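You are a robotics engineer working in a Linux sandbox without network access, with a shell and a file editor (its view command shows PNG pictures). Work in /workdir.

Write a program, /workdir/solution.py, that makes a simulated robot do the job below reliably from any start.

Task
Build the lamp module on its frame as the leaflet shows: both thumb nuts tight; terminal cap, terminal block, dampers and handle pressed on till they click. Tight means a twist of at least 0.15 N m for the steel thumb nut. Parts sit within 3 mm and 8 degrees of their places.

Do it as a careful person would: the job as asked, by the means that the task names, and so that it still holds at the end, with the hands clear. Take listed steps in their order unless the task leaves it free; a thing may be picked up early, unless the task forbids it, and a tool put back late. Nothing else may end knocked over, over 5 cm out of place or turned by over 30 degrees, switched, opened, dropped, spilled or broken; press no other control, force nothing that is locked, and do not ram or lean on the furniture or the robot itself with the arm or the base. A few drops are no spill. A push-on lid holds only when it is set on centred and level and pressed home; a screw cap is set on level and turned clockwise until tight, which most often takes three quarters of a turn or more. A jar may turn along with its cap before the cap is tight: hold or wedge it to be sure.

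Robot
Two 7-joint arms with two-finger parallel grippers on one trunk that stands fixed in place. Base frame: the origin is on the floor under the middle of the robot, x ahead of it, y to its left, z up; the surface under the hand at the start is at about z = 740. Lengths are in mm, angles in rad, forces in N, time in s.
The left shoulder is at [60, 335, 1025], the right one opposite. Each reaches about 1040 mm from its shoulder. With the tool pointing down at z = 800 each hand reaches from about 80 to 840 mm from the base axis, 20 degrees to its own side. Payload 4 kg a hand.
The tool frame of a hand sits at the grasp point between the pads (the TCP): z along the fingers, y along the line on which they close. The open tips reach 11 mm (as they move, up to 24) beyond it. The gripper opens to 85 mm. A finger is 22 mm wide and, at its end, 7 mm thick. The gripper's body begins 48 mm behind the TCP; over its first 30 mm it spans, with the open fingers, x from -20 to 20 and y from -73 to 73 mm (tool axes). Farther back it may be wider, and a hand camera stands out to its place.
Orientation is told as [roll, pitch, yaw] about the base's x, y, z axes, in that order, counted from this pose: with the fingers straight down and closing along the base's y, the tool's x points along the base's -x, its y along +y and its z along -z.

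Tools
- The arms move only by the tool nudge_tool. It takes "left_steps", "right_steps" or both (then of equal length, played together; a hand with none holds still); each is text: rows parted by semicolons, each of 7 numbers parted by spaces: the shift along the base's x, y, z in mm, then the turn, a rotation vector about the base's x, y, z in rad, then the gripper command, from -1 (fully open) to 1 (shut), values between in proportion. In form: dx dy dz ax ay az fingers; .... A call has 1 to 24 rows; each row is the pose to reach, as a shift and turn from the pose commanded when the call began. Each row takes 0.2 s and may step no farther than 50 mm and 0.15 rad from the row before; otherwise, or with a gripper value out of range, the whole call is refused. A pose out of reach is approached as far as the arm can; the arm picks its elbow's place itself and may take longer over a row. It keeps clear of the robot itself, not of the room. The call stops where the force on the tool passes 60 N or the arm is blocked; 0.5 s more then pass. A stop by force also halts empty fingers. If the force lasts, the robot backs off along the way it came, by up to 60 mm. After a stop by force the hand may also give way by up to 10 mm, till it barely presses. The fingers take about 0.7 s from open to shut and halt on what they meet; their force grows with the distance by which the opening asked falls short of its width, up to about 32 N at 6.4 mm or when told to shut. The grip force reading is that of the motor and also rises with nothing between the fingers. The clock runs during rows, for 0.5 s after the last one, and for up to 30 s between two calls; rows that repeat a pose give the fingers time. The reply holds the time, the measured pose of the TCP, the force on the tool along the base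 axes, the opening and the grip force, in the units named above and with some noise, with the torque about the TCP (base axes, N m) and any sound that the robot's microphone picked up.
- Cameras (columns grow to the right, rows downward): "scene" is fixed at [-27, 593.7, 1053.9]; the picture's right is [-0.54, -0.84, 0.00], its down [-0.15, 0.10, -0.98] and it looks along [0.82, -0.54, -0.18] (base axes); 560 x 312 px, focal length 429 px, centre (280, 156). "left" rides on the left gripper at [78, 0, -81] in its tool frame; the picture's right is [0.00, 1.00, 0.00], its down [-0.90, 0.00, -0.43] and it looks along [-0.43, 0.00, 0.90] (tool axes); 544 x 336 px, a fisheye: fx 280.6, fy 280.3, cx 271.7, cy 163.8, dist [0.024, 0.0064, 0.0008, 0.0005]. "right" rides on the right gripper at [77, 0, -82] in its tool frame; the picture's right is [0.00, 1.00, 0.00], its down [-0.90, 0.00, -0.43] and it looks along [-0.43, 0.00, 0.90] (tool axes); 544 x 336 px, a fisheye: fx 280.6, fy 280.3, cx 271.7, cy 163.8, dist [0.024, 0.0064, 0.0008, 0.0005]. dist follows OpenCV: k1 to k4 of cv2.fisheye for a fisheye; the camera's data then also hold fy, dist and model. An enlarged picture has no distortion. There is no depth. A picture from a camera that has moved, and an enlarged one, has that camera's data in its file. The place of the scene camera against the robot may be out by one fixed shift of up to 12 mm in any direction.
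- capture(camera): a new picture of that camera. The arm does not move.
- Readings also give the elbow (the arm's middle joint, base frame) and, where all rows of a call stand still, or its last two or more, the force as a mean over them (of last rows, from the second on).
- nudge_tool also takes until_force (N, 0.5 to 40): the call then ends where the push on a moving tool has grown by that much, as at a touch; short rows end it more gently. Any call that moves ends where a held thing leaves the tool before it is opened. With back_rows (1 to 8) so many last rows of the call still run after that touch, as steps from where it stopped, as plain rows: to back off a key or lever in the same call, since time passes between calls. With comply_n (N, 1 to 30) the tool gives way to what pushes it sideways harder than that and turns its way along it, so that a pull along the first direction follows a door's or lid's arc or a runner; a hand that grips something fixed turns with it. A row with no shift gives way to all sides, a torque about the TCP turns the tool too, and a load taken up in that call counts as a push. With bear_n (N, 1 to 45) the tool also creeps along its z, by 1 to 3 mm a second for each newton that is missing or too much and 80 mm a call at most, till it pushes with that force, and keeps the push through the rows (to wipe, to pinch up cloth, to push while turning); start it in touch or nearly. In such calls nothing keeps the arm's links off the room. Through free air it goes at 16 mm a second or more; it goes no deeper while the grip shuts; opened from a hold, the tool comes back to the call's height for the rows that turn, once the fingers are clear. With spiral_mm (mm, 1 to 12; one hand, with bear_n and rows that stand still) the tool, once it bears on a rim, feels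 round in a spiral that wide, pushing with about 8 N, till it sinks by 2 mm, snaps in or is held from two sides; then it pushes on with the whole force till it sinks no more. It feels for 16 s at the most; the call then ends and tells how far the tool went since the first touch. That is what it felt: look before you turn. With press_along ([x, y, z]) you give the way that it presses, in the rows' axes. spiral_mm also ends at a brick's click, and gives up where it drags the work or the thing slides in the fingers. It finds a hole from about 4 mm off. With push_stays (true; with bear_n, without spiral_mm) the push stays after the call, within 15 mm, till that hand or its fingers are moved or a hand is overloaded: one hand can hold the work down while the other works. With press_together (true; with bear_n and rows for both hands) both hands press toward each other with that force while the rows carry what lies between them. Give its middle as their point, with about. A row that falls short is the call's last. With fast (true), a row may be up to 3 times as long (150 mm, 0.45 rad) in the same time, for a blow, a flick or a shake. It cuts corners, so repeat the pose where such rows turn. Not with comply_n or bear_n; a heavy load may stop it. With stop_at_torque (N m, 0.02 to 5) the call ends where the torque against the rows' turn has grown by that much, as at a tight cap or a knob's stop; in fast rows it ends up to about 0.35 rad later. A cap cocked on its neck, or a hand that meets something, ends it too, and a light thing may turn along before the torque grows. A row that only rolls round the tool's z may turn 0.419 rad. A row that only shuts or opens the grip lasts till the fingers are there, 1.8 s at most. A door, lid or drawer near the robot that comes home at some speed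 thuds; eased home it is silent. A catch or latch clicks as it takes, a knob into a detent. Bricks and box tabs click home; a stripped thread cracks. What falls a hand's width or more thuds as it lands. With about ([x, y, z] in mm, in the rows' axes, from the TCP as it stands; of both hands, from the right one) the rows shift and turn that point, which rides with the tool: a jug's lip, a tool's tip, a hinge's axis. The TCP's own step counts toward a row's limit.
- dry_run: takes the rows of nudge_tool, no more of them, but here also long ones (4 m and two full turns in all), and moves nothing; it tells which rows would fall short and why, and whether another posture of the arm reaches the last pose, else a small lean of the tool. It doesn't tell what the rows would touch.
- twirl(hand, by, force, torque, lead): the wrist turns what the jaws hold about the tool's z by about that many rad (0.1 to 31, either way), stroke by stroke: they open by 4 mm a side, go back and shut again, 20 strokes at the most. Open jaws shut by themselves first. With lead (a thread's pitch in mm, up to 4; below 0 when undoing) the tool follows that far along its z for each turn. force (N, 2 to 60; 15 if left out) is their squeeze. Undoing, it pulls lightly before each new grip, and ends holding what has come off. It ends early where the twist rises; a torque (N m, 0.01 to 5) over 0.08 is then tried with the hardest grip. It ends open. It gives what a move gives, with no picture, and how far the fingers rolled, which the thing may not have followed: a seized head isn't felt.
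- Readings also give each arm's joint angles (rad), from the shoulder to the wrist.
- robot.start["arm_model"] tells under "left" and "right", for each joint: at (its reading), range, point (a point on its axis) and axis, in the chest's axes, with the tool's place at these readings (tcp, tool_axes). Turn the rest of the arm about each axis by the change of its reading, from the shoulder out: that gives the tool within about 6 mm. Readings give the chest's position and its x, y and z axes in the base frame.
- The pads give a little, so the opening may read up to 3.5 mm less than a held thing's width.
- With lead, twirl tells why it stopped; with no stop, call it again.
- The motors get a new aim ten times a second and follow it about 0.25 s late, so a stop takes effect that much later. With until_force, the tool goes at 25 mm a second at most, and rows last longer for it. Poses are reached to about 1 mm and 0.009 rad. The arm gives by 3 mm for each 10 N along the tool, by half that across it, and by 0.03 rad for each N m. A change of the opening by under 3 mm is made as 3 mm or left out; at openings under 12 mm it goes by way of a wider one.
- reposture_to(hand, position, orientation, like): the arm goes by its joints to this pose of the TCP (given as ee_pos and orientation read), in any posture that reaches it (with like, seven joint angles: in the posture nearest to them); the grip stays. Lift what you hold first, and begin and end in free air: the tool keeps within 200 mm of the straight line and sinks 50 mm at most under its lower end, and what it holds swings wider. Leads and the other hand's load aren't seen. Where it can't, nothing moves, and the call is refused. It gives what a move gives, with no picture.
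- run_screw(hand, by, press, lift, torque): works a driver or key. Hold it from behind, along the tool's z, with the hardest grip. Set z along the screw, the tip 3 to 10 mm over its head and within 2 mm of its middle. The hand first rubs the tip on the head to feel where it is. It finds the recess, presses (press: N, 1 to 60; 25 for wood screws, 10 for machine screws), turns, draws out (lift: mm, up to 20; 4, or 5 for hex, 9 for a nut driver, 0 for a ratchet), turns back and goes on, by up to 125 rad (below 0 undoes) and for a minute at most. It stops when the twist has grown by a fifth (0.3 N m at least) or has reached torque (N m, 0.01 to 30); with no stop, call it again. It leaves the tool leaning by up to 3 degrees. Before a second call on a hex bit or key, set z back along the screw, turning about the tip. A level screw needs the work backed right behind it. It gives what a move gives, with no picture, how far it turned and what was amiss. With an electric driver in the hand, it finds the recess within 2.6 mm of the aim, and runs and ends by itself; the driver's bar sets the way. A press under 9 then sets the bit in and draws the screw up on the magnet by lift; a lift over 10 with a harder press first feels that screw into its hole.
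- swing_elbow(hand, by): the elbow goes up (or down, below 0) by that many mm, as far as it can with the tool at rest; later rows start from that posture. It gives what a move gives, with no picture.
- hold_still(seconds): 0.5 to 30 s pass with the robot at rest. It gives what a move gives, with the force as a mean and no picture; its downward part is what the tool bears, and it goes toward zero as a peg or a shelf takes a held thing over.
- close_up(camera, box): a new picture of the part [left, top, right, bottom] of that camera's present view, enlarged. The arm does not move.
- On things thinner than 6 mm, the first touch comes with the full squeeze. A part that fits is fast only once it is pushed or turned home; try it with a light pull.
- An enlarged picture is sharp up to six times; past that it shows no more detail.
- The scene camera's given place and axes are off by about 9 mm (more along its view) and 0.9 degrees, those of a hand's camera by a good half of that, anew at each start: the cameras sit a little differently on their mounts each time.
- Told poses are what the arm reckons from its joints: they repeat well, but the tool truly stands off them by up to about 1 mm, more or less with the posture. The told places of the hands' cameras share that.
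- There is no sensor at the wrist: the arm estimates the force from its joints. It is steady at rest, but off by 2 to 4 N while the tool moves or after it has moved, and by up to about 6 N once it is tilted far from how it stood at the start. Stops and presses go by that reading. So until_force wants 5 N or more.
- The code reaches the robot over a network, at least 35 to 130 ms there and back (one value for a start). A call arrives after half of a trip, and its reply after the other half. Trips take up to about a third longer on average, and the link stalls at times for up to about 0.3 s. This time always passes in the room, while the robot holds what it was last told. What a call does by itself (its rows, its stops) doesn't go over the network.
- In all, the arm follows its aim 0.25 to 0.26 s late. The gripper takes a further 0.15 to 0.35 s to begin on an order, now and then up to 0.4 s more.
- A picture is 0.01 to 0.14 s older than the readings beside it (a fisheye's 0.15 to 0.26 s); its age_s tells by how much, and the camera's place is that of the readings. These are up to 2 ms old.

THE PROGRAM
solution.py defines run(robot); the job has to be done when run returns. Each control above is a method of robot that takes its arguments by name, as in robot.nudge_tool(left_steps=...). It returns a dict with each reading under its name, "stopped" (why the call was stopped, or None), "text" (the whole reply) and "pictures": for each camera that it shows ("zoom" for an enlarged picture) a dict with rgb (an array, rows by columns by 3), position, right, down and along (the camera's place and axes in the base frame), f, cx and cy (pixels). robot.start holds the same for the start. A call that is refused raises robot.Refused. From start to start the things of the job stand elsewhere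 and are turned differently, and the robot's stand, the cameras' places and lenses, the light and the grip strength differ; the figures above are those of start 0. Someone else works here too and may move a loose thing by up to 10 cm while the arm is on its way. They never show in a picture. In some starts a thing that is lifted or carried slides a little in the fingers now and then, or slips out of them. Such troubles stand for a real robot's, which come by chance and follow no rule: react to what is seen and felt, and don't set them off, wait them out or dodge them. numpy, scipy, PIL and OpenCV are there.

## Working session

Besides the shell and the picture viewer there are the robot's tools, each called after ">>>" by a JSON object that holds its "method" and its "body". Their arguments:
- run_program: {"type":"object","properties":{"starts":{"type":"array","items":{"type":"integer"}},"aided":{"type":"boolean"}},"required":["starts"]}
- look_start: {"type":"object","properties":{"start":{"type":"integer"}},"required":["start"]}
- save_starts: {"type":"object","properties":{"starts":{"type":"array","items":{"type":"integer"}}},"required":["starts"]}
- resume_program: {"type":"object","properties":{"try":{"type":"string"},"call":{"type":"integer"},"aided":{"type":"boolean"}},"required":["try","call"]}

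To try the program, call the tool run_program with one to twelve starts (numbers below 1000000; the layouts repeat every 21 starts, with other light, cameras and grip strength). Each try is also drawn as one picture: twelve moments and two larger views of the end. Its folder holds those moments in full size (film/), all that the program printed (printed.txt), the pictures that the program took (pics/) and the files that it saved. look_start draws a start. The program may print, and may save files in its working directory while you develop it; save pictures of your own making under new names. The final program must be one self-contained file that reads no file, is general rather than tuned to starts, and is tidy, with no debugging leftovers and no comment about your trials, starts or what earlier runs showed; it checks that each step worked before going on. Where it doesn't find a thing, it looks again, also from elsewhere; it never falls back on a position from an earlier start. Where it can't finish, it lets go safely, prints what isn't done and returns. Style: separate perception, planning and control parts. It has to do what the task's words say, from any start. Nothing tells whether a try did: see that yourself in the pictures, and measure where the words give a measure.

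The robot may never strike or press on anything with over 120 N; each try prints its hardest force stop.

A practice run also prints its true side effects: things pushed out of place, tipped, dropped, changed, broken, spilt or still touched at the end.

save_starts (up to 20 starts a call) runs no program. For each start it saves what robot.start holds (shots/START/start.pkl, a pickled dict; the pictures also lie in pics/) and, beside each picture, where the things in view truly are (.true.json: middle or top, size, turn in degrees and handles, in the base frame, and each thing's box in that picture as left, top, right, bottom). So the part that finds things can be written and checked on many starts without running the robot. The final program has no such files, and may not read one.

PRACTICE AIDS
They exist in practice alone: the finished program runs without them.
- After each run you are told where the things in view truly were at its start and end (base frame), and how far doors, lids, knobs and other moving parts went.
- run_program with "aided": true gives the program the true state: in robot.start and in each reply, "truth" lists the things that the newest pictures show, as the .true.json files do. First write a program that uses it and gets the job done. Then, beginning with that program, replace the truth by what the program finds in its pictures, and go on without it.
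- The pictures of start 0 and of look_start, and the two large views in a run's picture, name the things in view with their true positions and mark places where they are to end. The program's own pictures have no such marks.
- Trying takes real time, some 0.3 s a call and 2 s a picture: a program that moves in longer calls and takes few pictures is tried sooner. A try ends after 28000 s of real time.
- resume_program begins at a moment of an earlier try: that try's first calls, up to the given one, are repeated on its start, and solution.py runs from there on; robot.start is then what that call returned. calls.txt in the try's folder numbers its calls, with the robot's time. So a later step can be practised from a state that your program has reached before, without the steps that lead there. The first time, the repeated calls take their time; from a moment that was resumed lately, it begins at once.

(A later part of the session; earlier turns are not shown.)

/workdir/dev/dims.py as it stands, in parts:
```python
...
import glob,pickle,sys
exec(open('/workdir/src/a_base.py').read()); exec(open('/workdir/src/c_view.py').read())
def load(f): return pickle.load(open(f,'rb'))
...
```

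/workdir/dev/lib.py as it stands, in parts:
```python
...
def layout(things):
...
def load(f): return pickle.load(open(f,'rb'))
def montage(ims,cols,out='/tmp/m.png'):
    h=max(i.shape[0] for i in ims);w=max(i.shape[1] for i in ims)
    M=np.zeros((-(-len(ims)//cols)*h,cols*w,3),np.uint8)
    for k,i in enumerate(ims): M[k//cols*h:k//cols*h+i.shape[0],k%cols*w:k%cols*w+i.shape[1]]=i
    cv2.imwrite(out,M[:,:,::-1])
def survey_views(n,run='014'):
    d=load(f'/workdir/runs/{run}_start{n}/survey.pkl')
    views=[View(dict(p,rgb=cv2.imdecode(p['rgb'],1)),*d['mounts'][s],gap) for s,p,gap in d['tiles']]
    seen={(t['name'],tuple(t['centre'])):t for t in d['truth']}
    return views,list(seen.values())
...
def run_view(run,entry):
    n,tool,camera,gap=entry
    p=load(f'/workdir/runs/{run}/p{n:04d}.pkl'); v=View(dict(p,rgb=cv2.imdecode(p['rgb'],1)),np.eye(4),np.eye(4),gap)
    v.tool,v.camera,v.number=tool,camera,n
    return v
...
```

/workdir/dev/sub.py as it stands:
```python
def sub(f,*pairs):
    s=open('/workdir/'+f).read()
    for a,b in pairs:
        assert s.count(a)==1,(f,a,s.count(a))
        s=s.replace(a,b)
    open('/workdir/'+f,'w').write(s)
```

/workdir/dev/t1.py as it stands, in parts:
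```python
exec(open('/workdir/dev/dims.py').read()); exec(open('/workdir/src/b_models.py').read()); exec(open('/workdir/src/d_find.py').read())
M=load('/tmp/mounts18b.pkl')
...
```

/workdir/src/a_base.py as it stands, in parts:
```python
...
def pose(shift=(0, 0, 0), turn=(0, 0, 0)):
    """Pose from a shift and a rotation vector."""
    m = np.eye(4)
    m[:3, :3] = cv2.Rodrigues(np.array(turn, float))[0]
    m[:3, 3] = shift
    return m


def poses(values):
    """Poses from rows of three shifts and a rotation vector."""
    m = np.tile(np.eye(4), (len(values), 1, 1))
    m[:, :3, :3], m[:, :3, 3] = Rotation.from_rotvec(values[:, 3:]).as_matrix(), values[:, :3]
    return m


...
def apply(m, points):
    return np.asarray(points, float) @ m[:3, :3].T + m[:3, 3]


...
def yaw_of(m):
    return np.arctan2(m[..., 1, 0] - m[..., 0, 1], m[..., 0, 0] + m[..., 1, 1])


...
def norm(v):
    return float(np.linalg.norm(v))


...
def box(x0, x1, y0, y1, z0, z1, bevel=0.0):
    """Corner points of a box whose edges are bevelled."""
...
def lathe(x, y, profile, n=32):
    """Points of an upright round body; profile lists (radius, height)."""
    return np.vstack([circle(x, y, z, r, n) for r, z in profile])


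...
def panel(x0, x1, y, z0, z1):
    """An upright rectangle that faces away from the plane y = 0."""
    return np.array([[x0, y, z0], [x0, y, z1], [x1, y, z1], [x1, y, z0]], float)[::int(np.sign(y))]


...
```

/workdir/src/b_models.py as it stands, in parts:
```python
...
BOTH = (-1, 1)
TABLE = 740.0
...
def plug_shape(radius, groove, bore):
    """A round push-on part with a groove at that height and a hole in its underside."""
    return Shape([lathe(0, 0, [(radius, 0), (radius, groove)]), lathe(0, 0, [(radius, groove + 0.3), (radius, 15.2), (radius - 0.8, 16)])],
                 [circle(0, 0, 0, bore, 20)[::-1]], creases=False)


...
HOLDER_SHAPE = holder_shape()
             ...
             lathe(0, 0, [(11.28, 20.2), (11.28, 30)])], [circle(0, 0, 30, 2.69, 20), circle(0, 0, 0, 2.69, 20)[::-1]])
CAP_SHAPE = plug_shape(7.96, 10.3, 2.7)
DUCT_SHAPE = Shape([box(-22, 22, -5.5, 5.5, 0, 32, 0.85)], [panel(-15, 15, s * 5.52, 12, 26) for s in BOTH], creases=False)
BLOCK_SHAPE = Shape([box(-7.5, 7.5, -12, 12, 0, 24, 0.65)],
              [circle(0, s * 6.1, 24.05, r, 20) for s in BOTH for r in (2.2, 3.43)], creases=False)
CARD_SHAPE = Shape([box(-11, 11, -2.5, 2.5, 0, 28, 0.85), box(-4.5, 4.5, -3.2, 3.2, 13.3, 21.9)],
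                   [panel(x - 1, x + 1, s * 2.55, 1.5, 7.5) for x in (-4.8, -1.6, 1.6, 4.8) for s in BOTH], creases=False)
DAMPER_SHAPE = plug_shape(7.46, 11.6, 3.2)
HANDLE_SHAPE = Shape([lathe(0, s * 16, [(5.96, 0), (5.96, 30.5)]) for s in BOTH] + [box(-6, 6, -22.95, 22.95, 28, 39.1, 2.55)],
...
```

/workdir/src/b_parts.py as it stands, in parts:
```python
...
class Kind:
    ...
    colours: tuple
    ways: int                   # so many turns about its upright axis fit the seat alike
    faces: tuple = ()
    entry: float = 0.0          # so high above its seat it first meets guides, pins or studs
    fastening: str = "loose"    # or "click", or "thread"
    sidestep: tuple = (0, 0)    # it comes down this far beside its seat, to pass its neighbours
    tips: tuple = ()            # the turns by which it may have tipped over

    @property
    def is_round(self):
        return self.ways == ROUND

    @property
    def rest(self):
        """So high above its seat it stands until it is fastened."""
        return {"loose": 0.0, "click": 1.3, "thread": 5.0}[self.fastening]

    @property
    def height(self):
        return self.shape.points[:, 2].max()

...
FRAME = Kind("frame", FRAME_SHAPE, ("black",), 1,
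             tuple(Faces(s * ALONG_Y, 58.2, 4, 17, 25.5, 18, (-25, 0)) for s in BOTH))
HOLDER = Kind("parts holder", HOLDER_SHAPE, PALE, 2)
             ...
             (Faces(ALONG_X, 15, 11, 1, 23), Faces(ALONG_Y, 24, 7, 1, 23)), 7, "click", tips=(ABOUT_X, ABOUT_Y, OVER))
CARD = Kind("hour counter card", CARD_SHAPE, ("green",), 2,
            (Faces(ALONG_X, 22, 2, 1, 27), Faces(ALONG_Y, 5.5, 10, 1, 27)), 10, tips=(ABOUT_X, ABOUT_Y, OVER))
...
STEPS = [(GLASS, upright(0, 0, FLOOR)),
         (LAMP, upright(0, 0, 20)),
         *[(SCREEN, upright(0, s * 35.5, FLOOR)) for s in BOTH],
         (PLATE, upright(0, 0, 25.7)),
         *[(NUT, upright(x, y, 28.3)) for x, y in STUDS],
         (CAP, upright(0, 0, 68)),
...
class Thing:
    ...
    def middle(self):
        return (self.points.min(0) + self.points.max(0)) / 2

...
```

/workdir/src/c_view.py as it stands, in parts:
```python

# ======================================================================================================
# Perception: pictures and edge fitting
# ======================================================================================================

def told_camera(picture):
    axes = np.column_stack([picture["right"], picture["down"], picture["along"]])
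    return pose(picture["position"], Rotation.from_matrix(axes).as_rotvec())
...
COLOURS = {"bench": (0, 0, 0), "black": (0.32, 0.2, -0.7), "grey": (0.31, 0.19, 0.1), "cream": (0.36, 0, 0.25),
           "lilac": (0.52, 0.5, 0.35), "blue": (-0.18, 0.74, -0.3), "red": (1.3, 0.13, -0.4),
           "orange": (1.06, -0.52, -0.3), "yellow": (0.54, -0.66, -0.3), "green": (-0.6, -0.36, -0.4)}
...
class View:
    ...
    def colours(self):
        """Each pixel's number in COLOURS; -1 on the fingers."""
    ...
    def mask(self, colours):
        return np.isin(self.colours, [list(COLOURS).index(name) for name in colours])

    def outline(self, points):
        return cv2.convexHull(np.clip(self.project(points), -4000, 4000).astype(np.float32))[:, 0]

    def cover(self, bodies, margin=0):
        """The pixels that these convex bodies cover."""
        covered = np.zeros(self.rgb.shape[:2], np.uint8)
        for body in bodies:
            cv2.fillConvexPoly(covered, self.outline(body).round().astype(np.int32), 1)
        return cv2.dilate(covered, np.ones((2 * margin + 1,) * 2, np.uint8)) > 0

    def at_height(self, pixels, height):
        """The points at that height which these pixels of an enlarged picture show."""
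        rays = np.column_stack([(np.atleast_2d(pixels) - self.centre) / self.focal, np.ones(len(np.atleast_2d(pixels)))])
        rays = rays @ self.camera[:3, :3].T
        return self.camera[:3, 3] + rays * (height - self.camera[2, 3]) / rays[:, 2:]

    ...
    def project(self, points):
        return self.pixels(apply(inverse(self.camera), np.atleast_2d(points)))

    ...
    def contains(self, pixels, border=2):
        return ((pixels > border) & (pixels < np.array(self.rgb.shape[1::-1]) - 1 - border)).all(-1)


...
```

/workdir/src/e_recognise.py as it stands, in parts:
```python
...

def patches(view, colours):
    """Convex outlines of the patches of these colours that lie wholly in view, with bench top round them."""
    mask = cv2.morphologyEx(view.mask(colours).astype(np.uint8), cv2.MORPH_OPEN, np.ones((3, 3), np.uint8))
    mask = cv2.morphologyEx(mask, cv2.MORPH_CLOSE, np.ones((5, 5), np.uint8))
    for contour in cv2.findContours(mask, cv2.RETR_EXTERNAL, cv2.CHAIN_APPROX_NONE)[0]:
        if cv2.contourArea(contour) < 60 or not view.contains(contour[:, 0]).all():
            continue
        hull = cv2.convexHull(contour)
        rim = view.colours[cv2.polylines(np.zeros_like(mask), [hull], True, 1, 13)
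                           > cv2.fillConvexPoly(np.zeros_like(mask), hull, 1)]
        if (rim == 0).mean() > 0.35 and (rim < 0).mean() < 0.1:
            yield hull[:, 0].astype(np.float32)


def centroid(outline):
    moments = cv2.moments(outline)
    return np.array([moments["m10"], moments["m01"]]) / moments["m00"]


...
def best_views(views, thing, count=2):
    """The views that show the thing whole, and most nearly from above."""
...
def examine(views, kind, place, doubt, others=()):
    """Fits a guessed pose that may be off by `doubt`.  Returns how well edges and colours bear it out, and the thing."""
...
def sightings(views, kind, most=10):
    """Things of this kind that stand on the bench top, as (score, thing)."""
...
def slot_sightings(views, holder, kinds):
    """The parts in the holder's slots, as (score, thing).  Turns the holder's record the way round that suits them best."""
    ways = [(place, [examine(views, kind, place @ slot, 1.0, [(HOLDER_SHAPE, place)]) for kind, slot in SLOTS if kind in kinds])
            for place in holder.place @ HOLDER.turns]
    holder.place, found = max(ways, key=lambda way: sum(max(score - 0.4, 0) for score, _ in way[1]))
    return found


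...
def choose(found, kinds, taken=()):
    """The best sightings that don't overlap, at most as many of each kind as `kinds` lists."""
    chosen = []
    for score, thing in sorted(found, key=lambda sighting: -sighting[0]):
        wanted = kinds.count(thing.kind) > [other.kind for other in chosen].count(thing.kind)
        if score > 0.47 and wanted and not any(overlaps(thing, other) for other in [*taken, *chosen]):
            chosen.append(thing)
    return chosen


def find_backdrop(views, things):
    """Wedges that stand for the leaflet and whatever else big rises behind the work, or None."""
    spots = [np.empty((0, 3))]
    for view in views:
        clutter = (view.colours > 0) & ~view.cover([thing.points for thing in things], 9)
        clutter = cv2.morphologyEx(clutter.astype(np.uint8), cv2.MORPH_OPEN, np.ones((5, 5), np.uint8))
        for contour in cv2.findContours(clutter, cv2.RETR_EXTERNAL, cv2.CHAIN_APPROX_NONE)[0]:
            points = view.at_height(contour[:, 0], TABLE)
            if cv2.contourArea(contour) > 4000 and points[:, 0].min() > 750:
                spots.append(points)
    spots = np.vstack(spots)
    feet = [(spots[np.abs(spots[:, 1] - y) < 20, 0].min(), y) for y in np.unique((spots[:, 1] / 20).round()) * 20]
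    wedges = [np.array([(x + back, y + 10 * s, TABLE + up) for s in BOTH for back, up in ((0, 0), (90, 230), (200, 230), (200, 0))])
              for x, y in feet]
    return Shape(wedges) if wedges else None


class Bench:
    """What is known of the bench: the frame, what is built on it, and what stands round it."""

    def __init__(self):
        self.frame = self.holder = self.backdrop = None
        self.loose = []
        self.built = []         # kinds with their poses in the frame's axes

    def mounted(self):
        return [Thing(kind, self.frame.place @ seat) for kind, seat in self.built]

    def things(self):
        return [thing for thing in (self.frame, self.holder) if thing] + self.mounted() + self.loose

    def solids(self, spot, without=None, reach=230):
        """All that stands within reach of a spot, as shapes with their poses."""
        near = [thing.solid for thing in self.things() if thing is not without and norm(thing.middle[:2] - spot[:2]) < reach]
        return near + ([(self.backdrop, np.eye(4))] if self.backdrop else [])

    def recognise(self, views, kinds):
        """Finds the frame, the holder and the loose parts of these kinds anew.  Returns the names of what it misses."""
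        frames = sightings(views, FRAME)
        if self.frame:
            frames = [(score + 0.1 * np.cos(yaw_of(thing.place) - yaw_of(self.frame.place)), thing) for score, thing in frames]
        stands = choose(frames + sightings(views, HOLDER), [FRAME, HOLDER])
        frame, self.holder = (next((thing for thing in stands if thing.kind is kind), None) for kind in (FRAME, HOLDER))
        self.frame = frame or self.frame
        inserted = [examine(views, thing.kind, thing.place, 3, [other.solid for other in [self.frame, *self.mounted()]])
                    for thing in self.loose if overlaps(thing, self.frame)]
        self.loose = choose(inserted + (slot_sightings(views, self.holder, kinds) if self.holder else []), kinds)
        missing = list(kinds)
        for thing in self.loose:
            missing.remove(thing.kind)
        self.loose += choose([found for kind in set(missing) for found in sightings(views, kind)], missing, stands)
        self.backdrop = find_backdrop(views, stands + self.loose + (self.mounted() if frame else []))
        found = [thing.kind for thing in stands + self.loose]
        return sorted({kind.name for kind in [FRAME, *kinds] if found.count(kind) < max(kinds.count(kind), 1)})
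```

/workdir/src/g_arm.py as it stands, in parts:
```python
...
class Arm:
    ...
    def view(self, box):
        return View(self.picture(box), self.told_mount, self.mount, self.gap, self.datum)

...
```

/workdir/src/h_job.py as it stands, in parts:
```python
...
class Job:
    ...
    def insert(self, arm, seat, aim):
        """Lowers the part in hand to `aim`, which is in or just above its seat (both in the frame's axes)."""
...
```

```bash
cd /workdir && cat dev/sub.py dev/r1.py dev/s1.py dev/lib.py dev/x4.py dev/sum.py; ls runs | tail -30
```

```text
def sub(f,*pairs):
    s=open('/workdir/'+f).read()
    for a,b in pairs:
        assert s.count(a)==1,(f,a,s.count(a))
        s=s.replace(a,b)
    open('/workdir/'+f,'w').write(s)
exec(open('/workdir/dev/lib.py').read())
_choose=choose
def choose(found,kinds,taken=()):
    c=_choose(found,kinds,taken); LOG.extend((t.kind.name.split()[-1][:4],round(s,2)) for s,t in found if t in c and s<.7); return c
ims=[]
for n in map(int,sys.argv[1:]):
    views,things=survey_views(n); frame,holder,parts=layout(things); parts+=[(FRAME,frame),(HOLDER,holder)]
    t0=time.time(); LOG=[]; b=Bench(); miss=b.recognise(views,[k for k,_ in STEPS])
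    err=[(round(min([norm(th.place[:2,3]-p[:2,3]) for k,p in parts if k is th.kind and alike(k,p,th.place,40)]+[99]),1),th.kind.name) for th in b.things()]
    feet=np.array([w[0,:2] for w in b.backdrop.bodies]).round()
    print(n,'%.0fs'%(time.time()-t0),miss,max(err),LOG,feet[[0,feet[:,0].argmin(),-1]].tolist(),flush=True)
"""find_stray on the side views of a drop run"""
import sys; sys.path.insert(0,'/workdir/dev')
from lib import *
import lib
run=sys.argv[1]; want=sys.argv[2].split(',') if len(sys.argv)>2 else None
d=load(f'/workdir/runs/{run}/drops.pkl'); ims=[]; out={}
tiles=[run_view(run,e) for s in d['surveys'] for e in s]
stands=[]
for t in d['truth']:
    p=upright(*t['centre'][:2],TABLE,np.radians(t['yaw']))
    if t['name']=='lamp frame': stands.append(Thing(FRAME,p@pose((-3.5,0,0))))
    if 'holder' in t['name']: stands.append(Thing(HOLDER,p))
for t,views in d['close']:
    if want and not any(w in t['name'] for w in want): continue
    kind=NAMES[t['name']]; views=[run_view(run,e) for e in views]; spot=np.array(t['centre'])+[5,-4,0]
    if 'top' not in d: views=best_views(tiles,Thing(kind,pose(spot)),1)+views
    t0=time.time(); th=find_stray(views,kind,spot,stands)
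    if th is None: print(t['name'],t['centre'],t['tilt'],'NOT FOUND'); continue
    print(t['name'],t['centre'],t['tilt'],'->',apply(th.place,kind.centre).round(1),np.degrees(tilt_of(th.place)).round(),np.round(evidence(views,th,[s.solid for s in stands]),2),'%.0fs'%(time.time()-t0),flush=True)
    out[t['name'],tuple(t['centre'])]=th.place
    for k in range(3):
        v=views[min(k,len(views)-1)]; c=v.project(np.array(t['centre']))[0]; r=int(30*v.focal[0]/norm(v.camera[:3,3]-t['centre'])); z=max(1,round(110/r))
        im=draw(v,kind.shape,th.place,[s.solid for s in stands],k=z)
        ims.append(cv2.resize(cv2.getRectSubPix(im,(2*r*z,2*r*z),tuple(map(float,c*z))),(230,230),interpolation=cv2.INTER_AREA))
pickle.dump(out,open(f'/tmp/poses_{run}.pkl','wb'))
montage(ims,6,f'/tmp/s_{run}.png')
import json,glob,pickle,sys,time
for f in sorted(glob.glob('/workdir/src/*.py')): exec(compile(open(f).read(),f,'exec'))
NAMES={'front glass':GLASS,'reflector lamp':LAMP,'vent screen':SCREEN,'clamp plate':PLATE,'steel thumb nut':NUT,'terminal cap':CAP,'air duct':DUCT,'terminal block':BLOCK,'hour counter card':CARD,'blue damper':DAMPER,'lamp handle':HANDLE}
def truth(n):
    seen={}
    for c in('scene','left','right'):
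        for t in json.load(open(f'/workdir/shots/{n}/pics/000_{c}.true.json'))['things']: seen[(t['name'],tuple(t['centre']))]=t
    return list(seen.values())
def layout(things):
    parts=[];frame=holder=None
    for t in things:
        p=upright(*t['centre'][:2],t['foot_top_z'][0],np.radians(t['yaw']))
        if t['name']=='lamp frame': frame=p@pose((-3.5,0,0))
        elif t['name']=='slotted parts holder': holder=p
        elif t['name'] in NAMES: parts.append((NAMES[t['name']],p))
    if holder is None:
        d=[p for k,p in parts if k is DUCT][0]; holder=d@upright(0,17,-8,-np.pi/2)
    return frame,holder,parts
def load(f): return pickle.load(open(f,'rb'))
def montage(ims,cols,out='/tmp/m.png'):
    h=max(i.shape[0] for i in ims);w=max(i.shape[1] for i in ims)
    M=np.zeros((-(-len(ims)//cols)*h,cols*w,3),np.uint8)
    for k,i in enumerate(ims): M[k//cols*h:k//cols*h+i.shape[0],k%cols*w:k%cols*w+i.shape[1]]=i
    cv2.imwrite(out,M[:,:,::-1])
def survey_views(n,run='014'):
    d=load(f'/workdir/runs/{run}_start{n}/survey.pkl')
    views=[View(dict(p,rgb=cv2.imdecode(p['rgb'],1)),*d['mounts'][s],gap) for s,p,gap in d['tiles']]
    seen={(t['name'],tuple(t['centre'])):t for t in d['truth']}
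    return views,list(seen.values())
def loadall(f):
    out=[]
    with open(f,'rb') as h:
        while True:
            try: out.append(pickle.load(h))
            except EOFError: return out
def run_view(run,entry):
    n,tool,camera,gap=entry
    p=load(f'/workdir/runs/{run}/p{n:04d}.pkl'); v=View(dict(p,rgb=cv2.imdecode(p['rgb'],1)),np.eye(4),np.eye(4),gap)
    v.tool,v.camera,v.number=tool,camera,n
    return v
def run_fits(run): return loadall(f'/workdir/runs/{run}/fits.pkl')
def shape_of(name): return globals()[name.upper()+'_SHAPE']
def draw(view,shape,place,others=(),k=1,gain=1.0,im=None):
    t=Trace(view,shape,inverse(view.camera)@place,view.screens(others),0.6,3)
    if im is None: im=np.clip(cv2.resize(view.rgb,None,fx=k,fy=k,interpolation=cv2.INTER_CUBIC)*gain,0,255).astype(np.uint8)
    for p,q in zip(t.pixels,t.support(np.zeros(len(t.pixels)))):
        x,y=((p+.5)*k-.5).round().astype(int); im[y,x]=(255,0,0) if q<.4 else (255,255,0)
    return im
def _run(robot):
    """drops parts, then surveys and takes close views"""
    job = Job(robot); job.calibrate(); job.survey(); bench = job.bench
    rng = np.random.default_rng(int(abs(bench.frame.place[0, 3]) * 1000) % 100000)
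    order = [t for t in bench.loose if t.kind not in (LAMP, PLATE) or rng.random() < 0.3]
    for thing in order:
        try:
            plan = plan_grasp(grasps_of(thing.kind), [pick_site(bench, thing)])
            if not plan: continue
            arm = job.grip(thing, plan)
            arm.lift(14)
            here = arm.tool[:3, 3]
            spot = here[:2] if thing.kind not in (SCREEN, DUCT, CARD) or rng.random() < .4 else free_spots(bench, here)[0]
            spot = np.array([min(spot[0], 760), spot[1]]) if spot[0] > 760 else spot
            spot[0] = max(spot[0], 590)
            height = rng.uniform(35, 80)
            up = raised(arm.tool, 70); arm.move(up, step=25)
            lean = rng.uniform(0.5, 0.85); way = rng.choice([-1.2, 0, 1.2]) + np.pi / 2
            tool = pose((*spot, TABLE + 40 + height)) @ pose(turn=-lean * np.array([np.cos(way), np.sin(way), 0])) @ pose(-up[:3, 3]) @ up
            arm.move(at_least(tool, up[2, 3]), tool, step=25)
            arm.open_to(min(job.grasp.width + 25, 85)); arm.call("hold_still", seconds=1.5)
            bench.loose.append(Thing(thing.kind, upright(*spot, TABLE))); arm.load = None
            arm.move(at_least(arm.tool, Arm.CLEAR))
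        except Trouble as t:
            print(thing.kind.name, t)
            for arm in job.arms.values():
                arm.load = None
                if arm.tool[2, 3] < Arm.CLEAR - 5: arm.lift(Arm.CLEAR - arm.tool[2, 3])
    data = dict(surveys=[], close=[]); truth = {}
    def note(arm):
        for t in arm.call("hold_still", seconds=0.5).get("truth", []): truth[t["name"], round(t["centre"][0] / 6), round(t["centre"][1] / 6)] = t
    pack = lambda v: (v.number, v.tool, v.camera, v.gap)
    for spots in SURVEYS:
        views = []
        for spot in spots:
            arm = job.take("left" if spot[1] > 0 else "right")
            arm.travel(plan_lookout(arm.side, arm.mount, spot), gap=max(arm.gap, 63))
            views.append(pack(arm.view(SURVEY_BOX))); note(arm)
        data["surveys"].append(views)
    data["truth"] = list(truth.values())
    for t in data["truth"]:
        if t.get("tilt", 0) < 4 or t["centre"][2] < 700 or any(w in t["name"] for w in ("frame", "holder", "leaflet")): continue
        spot, views = np.array(t["centre"]), []
        for bearing in (0.8, 2.35, -2.35, -0.8):
            plan = plan_side_view({s: a.mount for s, a in job.arms.items()}, spot, bearing)
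            if not plan: continue
            try:
                arm = job.take(plan[0]); arm.travel(plan[1], height=min(Arm.CLEAR, plan[1][2, 3]))
                views.append(pack(arm.look_at(spot + box(-15, 15, -15, 15, -10, 10), 12)))
            except Trouble as e: print(e)
        data["close"].append((t, views))
    pickle.dump(data, open("drops.pkl", "wb"))
    print([(t["name"], t.get("tilt"), t["centre"][2]) for t in data["truth"]])
# sum.py run... : one line per run
import re,sys,glob
import numpy as np
for run in sys.argv[1:]:
  for d in sorted(glob.glob(f'/workdir/runs/{run}*/')):
    L=open(d+'log.txt').read().split('\n'); out=[]; cur=None; tries=0; name=''
    for i,l in enumerate(L):
        if l.startswith('MOUNT'): name=l.split(' (')[0].split()[-1][:4]; tries=0
        if l.startswith('  GRIP'): cur=None
        m=re.match(r'\s+load #(\d+) \((.*)\)',l)
        if m:
            v=np.array([float(x) for x in m.group(2).replace('|','').split()])
            if cur is not None:
                e=v-cur
                if abs(e[2])>.9 or abs(e[3])>.03 or abs(e[0])>.9: out.append('%s#%s slid[%.1f %.1f %.2f]'%(name,m.group(1),e[0],e[2],e[3]))
            cur=v
        if re.search(r"'until_force': 8",l):
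            tries+=1
            if tries==2: out.append(f'{name}:RETRY'+l.split()[0])
            elif tries>2: out[-1]+='+'
        if l.startswith('    press'):
            f=[x for x in l.split()[1:]]; s=[x for x in f if '*' in x]
            out.append('p'+(s[0].split(',')[2][:-1] if s else 'NONE'))
        if l.startswith('!!'): out.append(f'!{name}{l.split()[2]}('+l.split(': ',1)[1].replace('the ','')[:38]+')')
        if l.startswith('Traceback'): out.append('CRASH')
    print(d.split('/')[-2][-2:],*out)
014_start5
014_start6
014_start7
015_start0
015_start15
015_start18
015_start3
016_start21
016_start24
016_start36
016_start8
017_start8
018_start22
018_start23
018_start25
018_start26
018_start27
018_start28
018_start30
018_start31
018_start32
018_start33
018_start34
018_start35
019_start42
019_start44
019_start47
019_start50
019_start53
019_start56
```

```bash
cd /workdir && cat > /tmp/e.py <<'E'
import sys; sys.path.insert(0,'/workdir/dev')
from sub import sub
sub('src/b_models.py',
('''lathe(0, 0, [(radius, groove + 0.3), (radius, 15.2), (radius - 0.8, 16)])],''','''lathe(0, 0, [(radius, groove + 0.2), (radius, 15.2), (radius - 0.8, 16)])],'''),
('plug_shape(7.96, 10.3, 2.7)','plug_shape(7.96, 9.6, 2.9)'),
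('plug_shape(7.46, 11.6, 3.2)','plug_shape(7.47, 11.8, 3.35)'),
('panel(-15, 15, s * 5.52, 12, 26)','panel(-15.9, 15.9, s * 5.9, 13, 25.5)'),
('box(-4.5, 4.5, -3.2, 3.2, 13.3, 21.9)','box(-4.4, 4.4, -3.2, 3.2, 14.1, 21.9)'),
('[panel(x - 1, x + 1, s * 2.55, 1.5, 7.5) for x in (-4.8, -1.6, 1.6, 4.8) for s in BOTH]','[panel(x - 1, x + 1, s * 2.55, 1.5, 8.6) for x in (-4.5, -1.5, 1.5, 4.5) for s in BOTH]'))
E
python3 /tmp/e.py; export OMP_NUM_THREADS=1; (python3 dev/r1.py 0 1 2 3 4 > /tmp/a.txt 2>&1 &  python3 dev/r1.py 5 6 7 14 15 > /tmp/b.txt 2>&1; wait); cat /tmp/a.txt /tmp/b.txt
```

```text
0 3s ['hour counter card'] (1.3, 'vent screen') [('scre', 0.61), ('duct', 0.57)] [[969.0, -130.0], [878.0, 290.0], [887.0, 330.0]]
1 2s ['hour counter card'] (1.0, 'thumb nut') [('scre', 0.66), ('duct', 0.61)] [[916.0, -170.0], [895.0, -150.0], [952.0, 290.0]]
2 3s ['hour counter card'] (1.4, 'air duct') [('scre', 0.67), ('duct', 0.65), ('nut', 0.68)] [[960.0, -230.0], [841.0, 150.0], [887.0, 230.0]]
3 3s ['hour counter card'] (1.2, 'lamp') [('scre', 0.69), ('duct', 0.64), ('nut', 0.68)] [[981.0, -330.0], [855.0, -290.0], [983.0, 210.0]]
4 3s ['hour counter card'] (1.2, 'damper') [('scre', 0.62), ('scre', 0.58), ('nut', 0.65)] [[910.0, -290.0], [833.0, 130.0], [1006.0, 250.0]]
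5 3s ['hour counter card'] (1.3, 'vent screen') [('duct', 0.67)] [[918.0, -150.0], [887.0, 270.0], [887.0, 310.0]]
6 2s ['hour counter card'] (1.8, 'air duct') [('scre', 0.67), ('scre', 0.69), ('bloc', 0.68)] [[981.0, -270.0], [864.0, 130.0], [989.0, 230.0]]
7 3s ['hour counter card'] (1.4, 'terminal cap') [('scre', 0.62), ('scre', 0.63), ('duct', 0.65)] [[963.0, -150.0], [880.0, -90.0], [922.0, 330.0]]
14 3s ['hour counter card'] (1.6, 'thumb nut') [('scre', 0.69), ('duct', 0.63), ('nut', 0.66)] [[927.0, -150.0], [857.0, -90.0], [926.0, 330.0]]
15 3s ['hour counter card'] (1.4, 'thumb nut') [('scre', 0.69), ('duct', 0.59), ('nut', 0.7)] [[925.0, -230.0], [840.0, 150.0], [918.0, 250.0]]
```

```bash
cd /workdir && export OMP_NUM_THREADS=1; cat > /tmp/c.py <<'E'
exec(open('/workdir/dev/lib.py').read())
ims=[]
for n in (0,1,2,3,4,5,6,7,14,15):
    views,things=survey_views(n); frame,holder,parts=layout(things)
    p=[p for k,p in parts if k is CARD][0]
    s,th=examine(views,CARD,p,1.0,[(HOLDER_SHAPE,holder)])
    v=best_views(views,th)[0]
    cov=v.cover([apply(th.place,b) for b in CARD_SHAPE.bodies])
    names=list(COLOURS); cnt={names[k]:round(float((v.colours[cov]==k).mean()),2) for k in np.unique(v.colours[cov])}
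    level=np.log(cv2.GaussianBlur(v.rgb.astype(np.float32),(0,0),1.0)+4); t=np.dstack([level[...,0]-level[...,1],level[...,2]-level[...,1],level.mean(2)])
    print(n,round(s,2),cnt,(np.median(t[cov],0)-np.median(t[v.colours==0],0)).round(2))
    c=v.project(th.middle)[0]
    ims.append(cv2.resize(cv2.getRectSubPix(v.rgb,(80,80),tuple(map(float,c))),None,fx=3,fy=3,interpolation=cv2.INTER_CUBIC))
montage(ims,5)
E
python3 /tmp/c.py
```

```text
0 0.0 {'bench': 0.49, 'black': 0.38, 'grey': 0.09, 'cream': 0.03} [ 0.17  0.01 -0.38]
1 0.0 {'bench': 0.51, 'black': 0.36, 'grey': 0.09, 'cream': 0.04} [ 0.16 -0.03 -0.51]
2 0.0 {'bench': 0.52, 'black': 0.38, 'grey': 0.11, 'cream': 0.0} [ 0.16 -0.02 -0.48]
3 0.0 {'bench': 0.54, 'black': 0.39, 'grey': 0.07, 'cream': 0.01} [ 0.14 -0.02 -0.45]
4 0.0 {'bench': 0.66, 'black': 0.18, 'grey': 0.11, 'cream': 0.05} [ 0.08 -0.05 -0.11]
5 0.0 {'bench': 0.54, 'black': 0.38, 'grey': 0.07, 'cream': 0.02} [ 0.14 -0.01 -0.41]
6 0.01 {'bench': 0.88, 'black': 0.04, 'grey': 0.08, 'green': 0.0} [-0.17 -0.16 -0.27]
7 0.0 {'bench': 0.5, 'black': 0.43, 'grey': 0.07, 'cream': 0.0} [ 0.17 -0.04 -0.59]
14 0.0 {'bench': 0.54, 'black': 0.33, 'grey': 0.11, 'cream': 0.02} [ 0.15  0.02 -0.32]
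15 0.0 {'bench': 0.61, 'black': 0.23, 'grey': 0.15, 'cream': 0.01} [ 0.12 -0.   -0.21]
```

View /tmp/m.png

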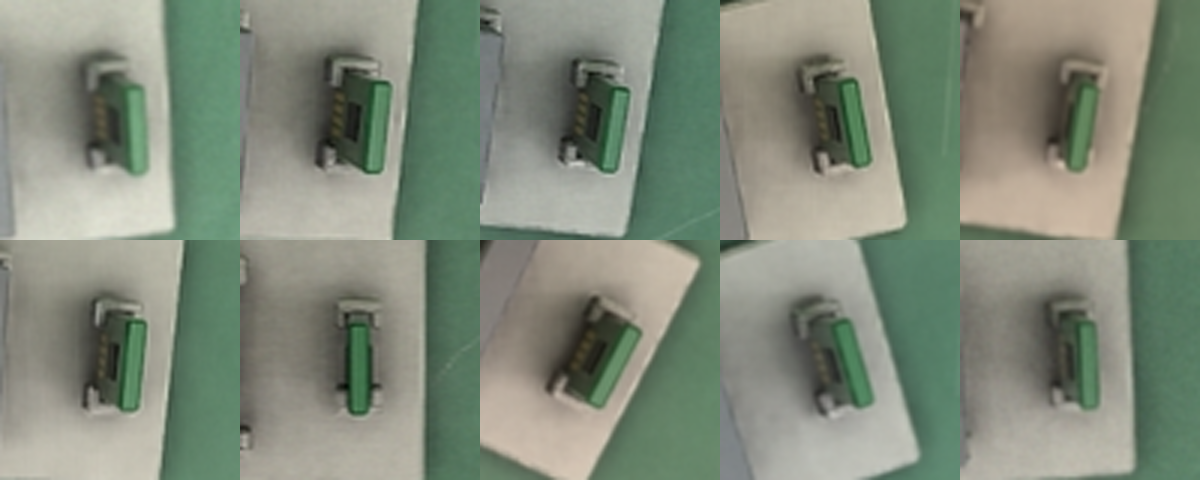

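```bash
cd /workdir && export OMP_NUM_THREADS=1; cat > /tmp/c.py <<'E'
exec(open('/workdir/dev/lib.py').read())
ims=[]
for run in ('019_start50','019_start56'):
    d=load(f'/workdir/runs/{run}/drops.pkl')
    tiles=[run_view(run,e) for s in d['surveys'] for e in s]
    for t in d['truth']:
        if 'card' not in t['name']: continue
        print(t)
        th=Thing(CARD,pose(np.array(t['centre'])-[0,0,14]))
        vs=best_views(tiles,th,2)+[run_view(run,e) for tt,es in d['close'] if tt is t or tt==t for e in es]
        for v in vs:
            c=v.project(np.array(t['centre']))[0]; r=int(30*v.focal[0]/norm(v.camera[:3,3]-t['centre']))
            ims.append(cv2.resize(cv2.getRectSubPix(v.rgb,(2*r,2*r),tuple(map(float,c))),(240,240),interpolation=cv2.INTER_CUBIC))
            pal=np.array([(0,120,60),(0,0,0),(128,128,128),(255,255,200),(200,160,255),(0,0,255),(255,0,0),(255,128,0),(255,255,0),(0,255,0),(255,0,255)],np.uint8)
            ims.append(cv2.resize(cv2.getRectSubPix(pal[v.colours],(2*r,2*r),tuple(map(float,c))),(240,240),interpolation=cv2.INTER_NEAREST))
montage(ims,6)
E
python3 /tmp/c.py
```

```text
{'name': 'hour counter card', 'centre': [560.0, -238.0, 742.0], 'size': [22.0, 5.0, 28.0], 'yaw': -160.0, 'tilt': 90, 'foot_top_z': [740.0, 745.0]}
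{'name': 'hour counter card', 'centre': [830.0, -249.0, 742.0], 'size': [22.0, 5.0, 28.0], 'yaw': -159.0, 'tilt': 90, 'foot_top_z': [740.0, 745.0]}
```

View /tmp/m.png

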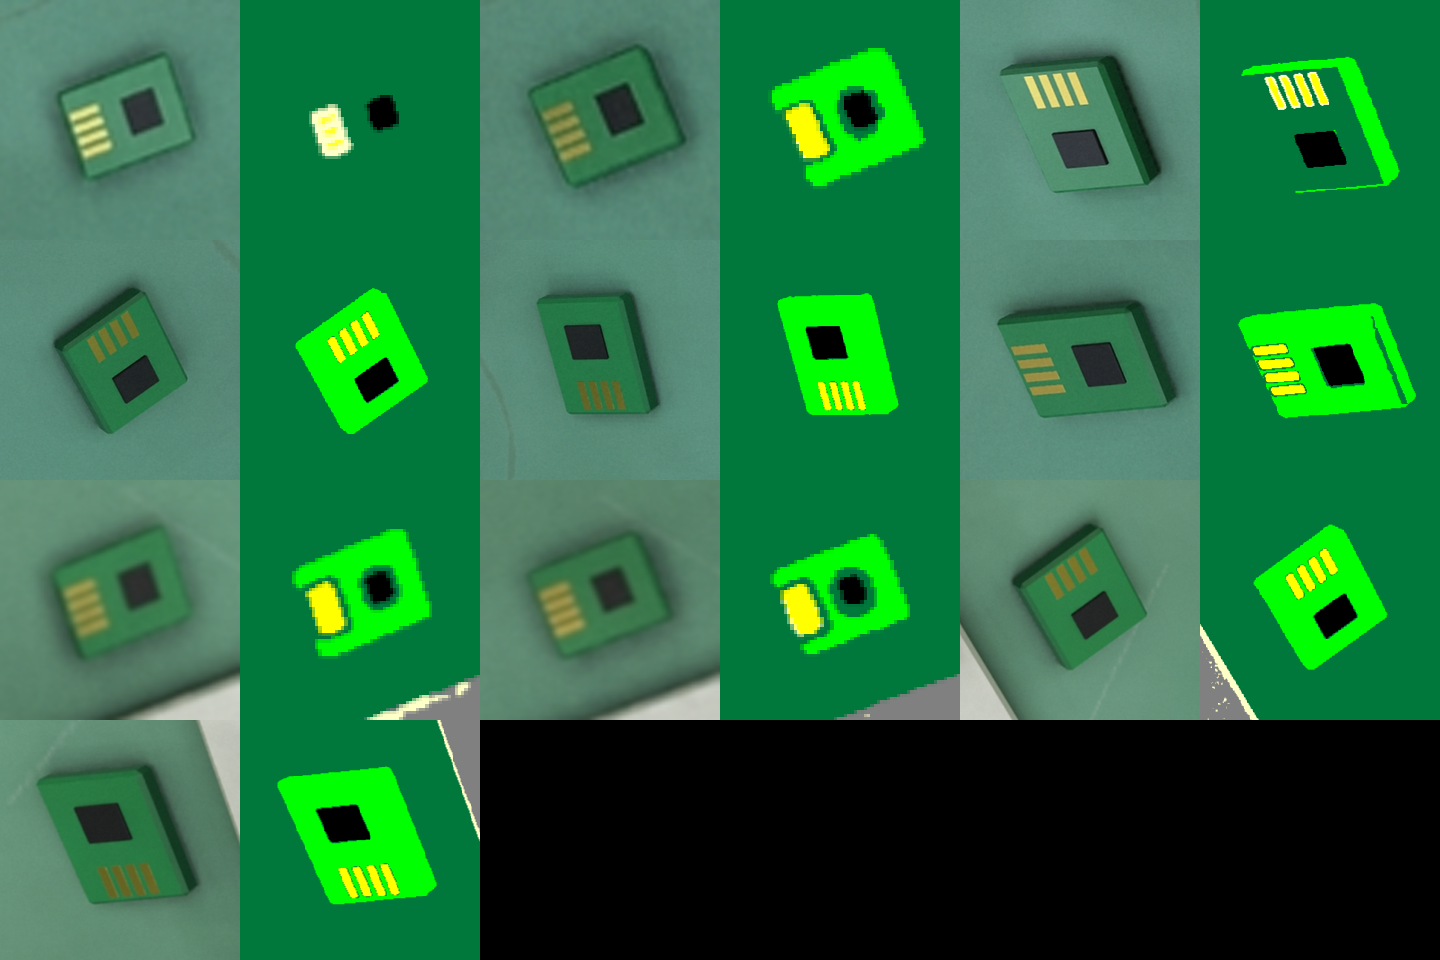

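```bash
cd /workdir && cp -r src /tmp/src_before_rescue && grep -n "\.rest" src/*.py; cat > /tmp/e.py <<'E'
import sys; sys.path.insert(0,'/workdir/dev')
from sub import sub
sub('src/b_parts.py',
('CARD_SHAPE, ("green",), 2','CARD_SHAPE, ("green", "bench", "black", "yellow"), 2'),
('''    @property
    def rest(self):
        """So high above its seat it stands until it is fastened."""
        return {"loose": 0.0, "click": 1.3, "thread": 5.0}[self.fastening]
''','''    @property
    def hold_above(self):
        """It isn't let go higher above its seat than this."""
        return min(self.entry / 2.5, 2.2) if self.fastening == "loose" else self.entry - 2.5
'''))
sub('src/c_view.py',
('''        return np.isin(self.colours, [list(COLOURS).index(name) for name in colours])
''','''        return np.isin(self.colours, [list(COLOURS).index(name) for name in colours])

    def blots(self, colours, opening, closing, blanked=False):
        """Outlines of what has these colours, but not that of the bench top; specks and gaps (px) are smoothed away."""
        mask = (self.mask(colours) & (self.colours > 0) & np.logical_not(blanked)).astype(np.uint8)
        for operation, size in ((cv2.MORPH_OPEN, opening), (cv2.MORPH_CLOSE, closing)):
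            mask = cv2.morphologyEx(mask, operation, np.ones((size, size), np.uint8))
        return [contour[:, 0] for contour in cv2.findContours(mask, cv2.RETR_EXTERNAL, cv2.CHAIN_APPROX_NONE)[0]]
'''))
s=open('/workdir/src/e_recognise.py').read()
a=s.index('def patches('); b=s.index('def centroid(')
s=s[:a]+'''def patches(view, colours):
    """Convex outlines of the patches of these colours that lie wholly in view, with bench top round them."""
    for blot in view.blots(colours, 3, 5):
        if cv2.contourArea(blot) < 60 or not view.contains(blot).all():
            continue
        hull, blank = cv2.convexHull(blot), np.zeros(view.colours.shape, np.uint8)
        rim = view.colours[cv2.polylines(blank.copy(), [hull], True, 1, 13) > cv2.fillConvexPoly(blank, hull, 1)]
        if (rim == 0).mean() > 0.35 and (rim < 0).mean() < 0.1:
            yield hull[:, 0].astype(np.float32)


'''+s[b:]
a=s.index('        clutter = (view.colours > 0)'); b=s.index('    spots = np.vstack(spots)')
s=s[:a]+'''        for blot in view.blots(COLOURS, 5, 1, view.cover([thing.points for thing in things], 9)):
            points = view.at_height(blot, TABLE)
            if cv2.contourArea(blot) > 4000 and points[:, 0].min() > 750:
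                spots.append(points)
'''+s[b:]
a=s.index('class Bench:')
s=s[:a]+'''class Bench:
    """What is known of the bench: the frame, what is built on it, and what stands round it."""

    def __init__(self):
        self.frame = self.holder = self.backdrop = None
        self.loose = []
        self.leads = []         # parts whose pose is in doubt, the latest first
        self.built = []         # kinds with their poses in the frame's axes

    def stands(self):
        return [thing for thing in (self.frame, self.holder) if thing]

    def mounted(self):
        return [Thing(kind, self.frame.place @ seat) for kind, seat in self.built]

    def things(self):
        return self.stands() + self.mounted() + self.loose

    def solids(self, spot, without=None, reach=230):
        """All that stands within reach of a spot, as shapes with their poses."""
        near = [thing.solid for thing in self.things() if thing is not without and norm(thing.middle[:2] - spot[:2]) < reach]
        return near + ([(self.backdrop, np.eye(4))] if self.backdrop else [])

    def doubt(self, thing):
        """Takes a part off the record and keeps its pose as a lead."""
        self.loose = [other for other in self.loose if other is not thing]
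        self.leads = [thing] + [other for other in self.leads if other is not thing]

    def missing(self, kinds):
        missing = list(kinds)
        for thing in self.loose:
            missing.remove(thing.kind)
        return missing

    def recognise(self, views, kinds, wary):
        """Brings the record up to date.  When wary, parts that show where none was recorded count only as leads."""
        frames = sightings(views, FRAME)
        if self.frame:
            frames = [(score + 0.1 * np.cos(yaw_of(thing.place) - yaw_of(self.frame.place)), thing) for score, thing in frames]
        stands = {thing.kind: thing for thing in choose(frames + sightings(views, HOLDER), [FRAME, HOLDER])}
        self.frame, self.holder = stands.get(FRAME, self.frame), stands.get(HOLDER, self.holder)
        checks = [examine(views, thing.kind, thing.place, 1.5, self.solids(thing.middle, thing, 130)) for thing in self.loose]
        for thing, (score, _) in zip(self.loose, checks):
            if score < LEAST_SCORE:
                self.doubt(thing)
        seen = choose(slot_sightings(views, self.holder, kinds), self.missing(kinds), self.loose) if self.holder else []
        missing = self.missing(kinds)
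        for thing in seen:
            missing.remove(thing.kind)
        seen += choose([found for kind in set(missing) for found in sightings(views, kind)], missing, self.stands() + self.loose)
        if wary:
            self.leads = seen + self.leads
        else:
            self.loose += seen
        self.backdrop = find_backdrop(views, self.things() + seen)
'''
s=s.replace('''        if score > 0.47 and wanted''','''        if score > LEAST_SCORE and wanted''')
s=s.replace('''# ======================================================================================================

def patches(''','''# ======================================================================================================

LEAST_SCORE = 0.47      # of a sighting that counts


def patches(''')
open('/workdir/src/e_recognise.py','w').write(s)
sub('dev/r1.py',("miss=b.recognise(views,[k for k,_ in STEPS])","K=[k for k,_ in STEPS]; b.recognise(views,K,False); miss=[k.name for k in b.missing(K)]; b.recognise(views,K,True); miss+=[k.name+'(2)' for k in b.missing(K)]"))
E
python3 /tmp/e.py; export OMP_NUM_THREADS=1; (python3 dev/r1.py 0 1 2 3 4 > /tmp/a.txt 2>&1 &  python3 dev/r1.py 5 6 7 14 15 > /tmp/b.txt 2>&1; wait); cat /tmp/a.txt /tmp/b.txt
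```

```text
src/h_job.py:153:            if arm.held.error(goal)[1] < drop + kind.rest + min(kind.entry / 2.5, 2.2):
0 4s [] (1.3, 'vent screen') [('scre', 0.61), ('duct', 0.57), ('card', 0.65)] [[969.0, -130.0], [878.0, 290.0], [887.0, 330.0]]
1 4s [] (1.0, 'thumb nut') [('scre', 0.66), ('duct', 0.61)] [[916.0, -170.0], [895.0, -150.0], [952.0, 290.0]]
2 4s [] (1.4, 'air duct') [('scre', 0.67), ('duct', 0.65), ('card', 0.68), ('nut', 0.68)] [[960.0, -230.0], [841.0, 150.0], [887.0, 230.0]]
3 4s [] (1.2, 'lamp') [('scre', 0.69), ('duct', 0.64), ('card', 0.68), ('nut', 0.68)] [[981.0, -330.0], [855.0, -290.0], [983.0, 210.0]]
4 4s [] (1.2, 'damper') [('scre', 0.62), ('scre', 0.58), ('nut', 0.65)] [[910.0, -290.0], [833.0, 130.0], [1006.0, 250.0]]
5 4s [] (1.3, 'vent screen') [('duct', 0.67), ('card', 0.63)] [[918.0, -150.0], [887.0, 270.0], [887.0, 310.0]]
6 4s [] (1.8, 'air duct') [('scre', 0.67), ('scre', 0.69), ('bloc', 0.68)] [[981.0, -270.0], [864.0, 130.0], [989.0, 230.0]]
7 4s [] (1.4, 'terminal cap') [('scre', 0.62), ('scre', 0.63), ('duct', 0.65)] [[963.0, -150.0], [880.0, -90.0], [922.0, 330.0]]
14 4s [] (1.6, 'thumb nut') [('scre', 0.69), ('duct', 0.63), ('card', 0.69), ('nut', 0.66)] [[927.0, -150.0], [857.0, -90.0], [926.0, 330.0]]
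15 4s [] (1.4, 'thumb nut') [('scre', 0.69), ('duct', 0.59), ('card', 0.58), ('nut', 0.7)] [[925.0, -230.0], [840.0, 150.0], [918.0, 250.0]]
```

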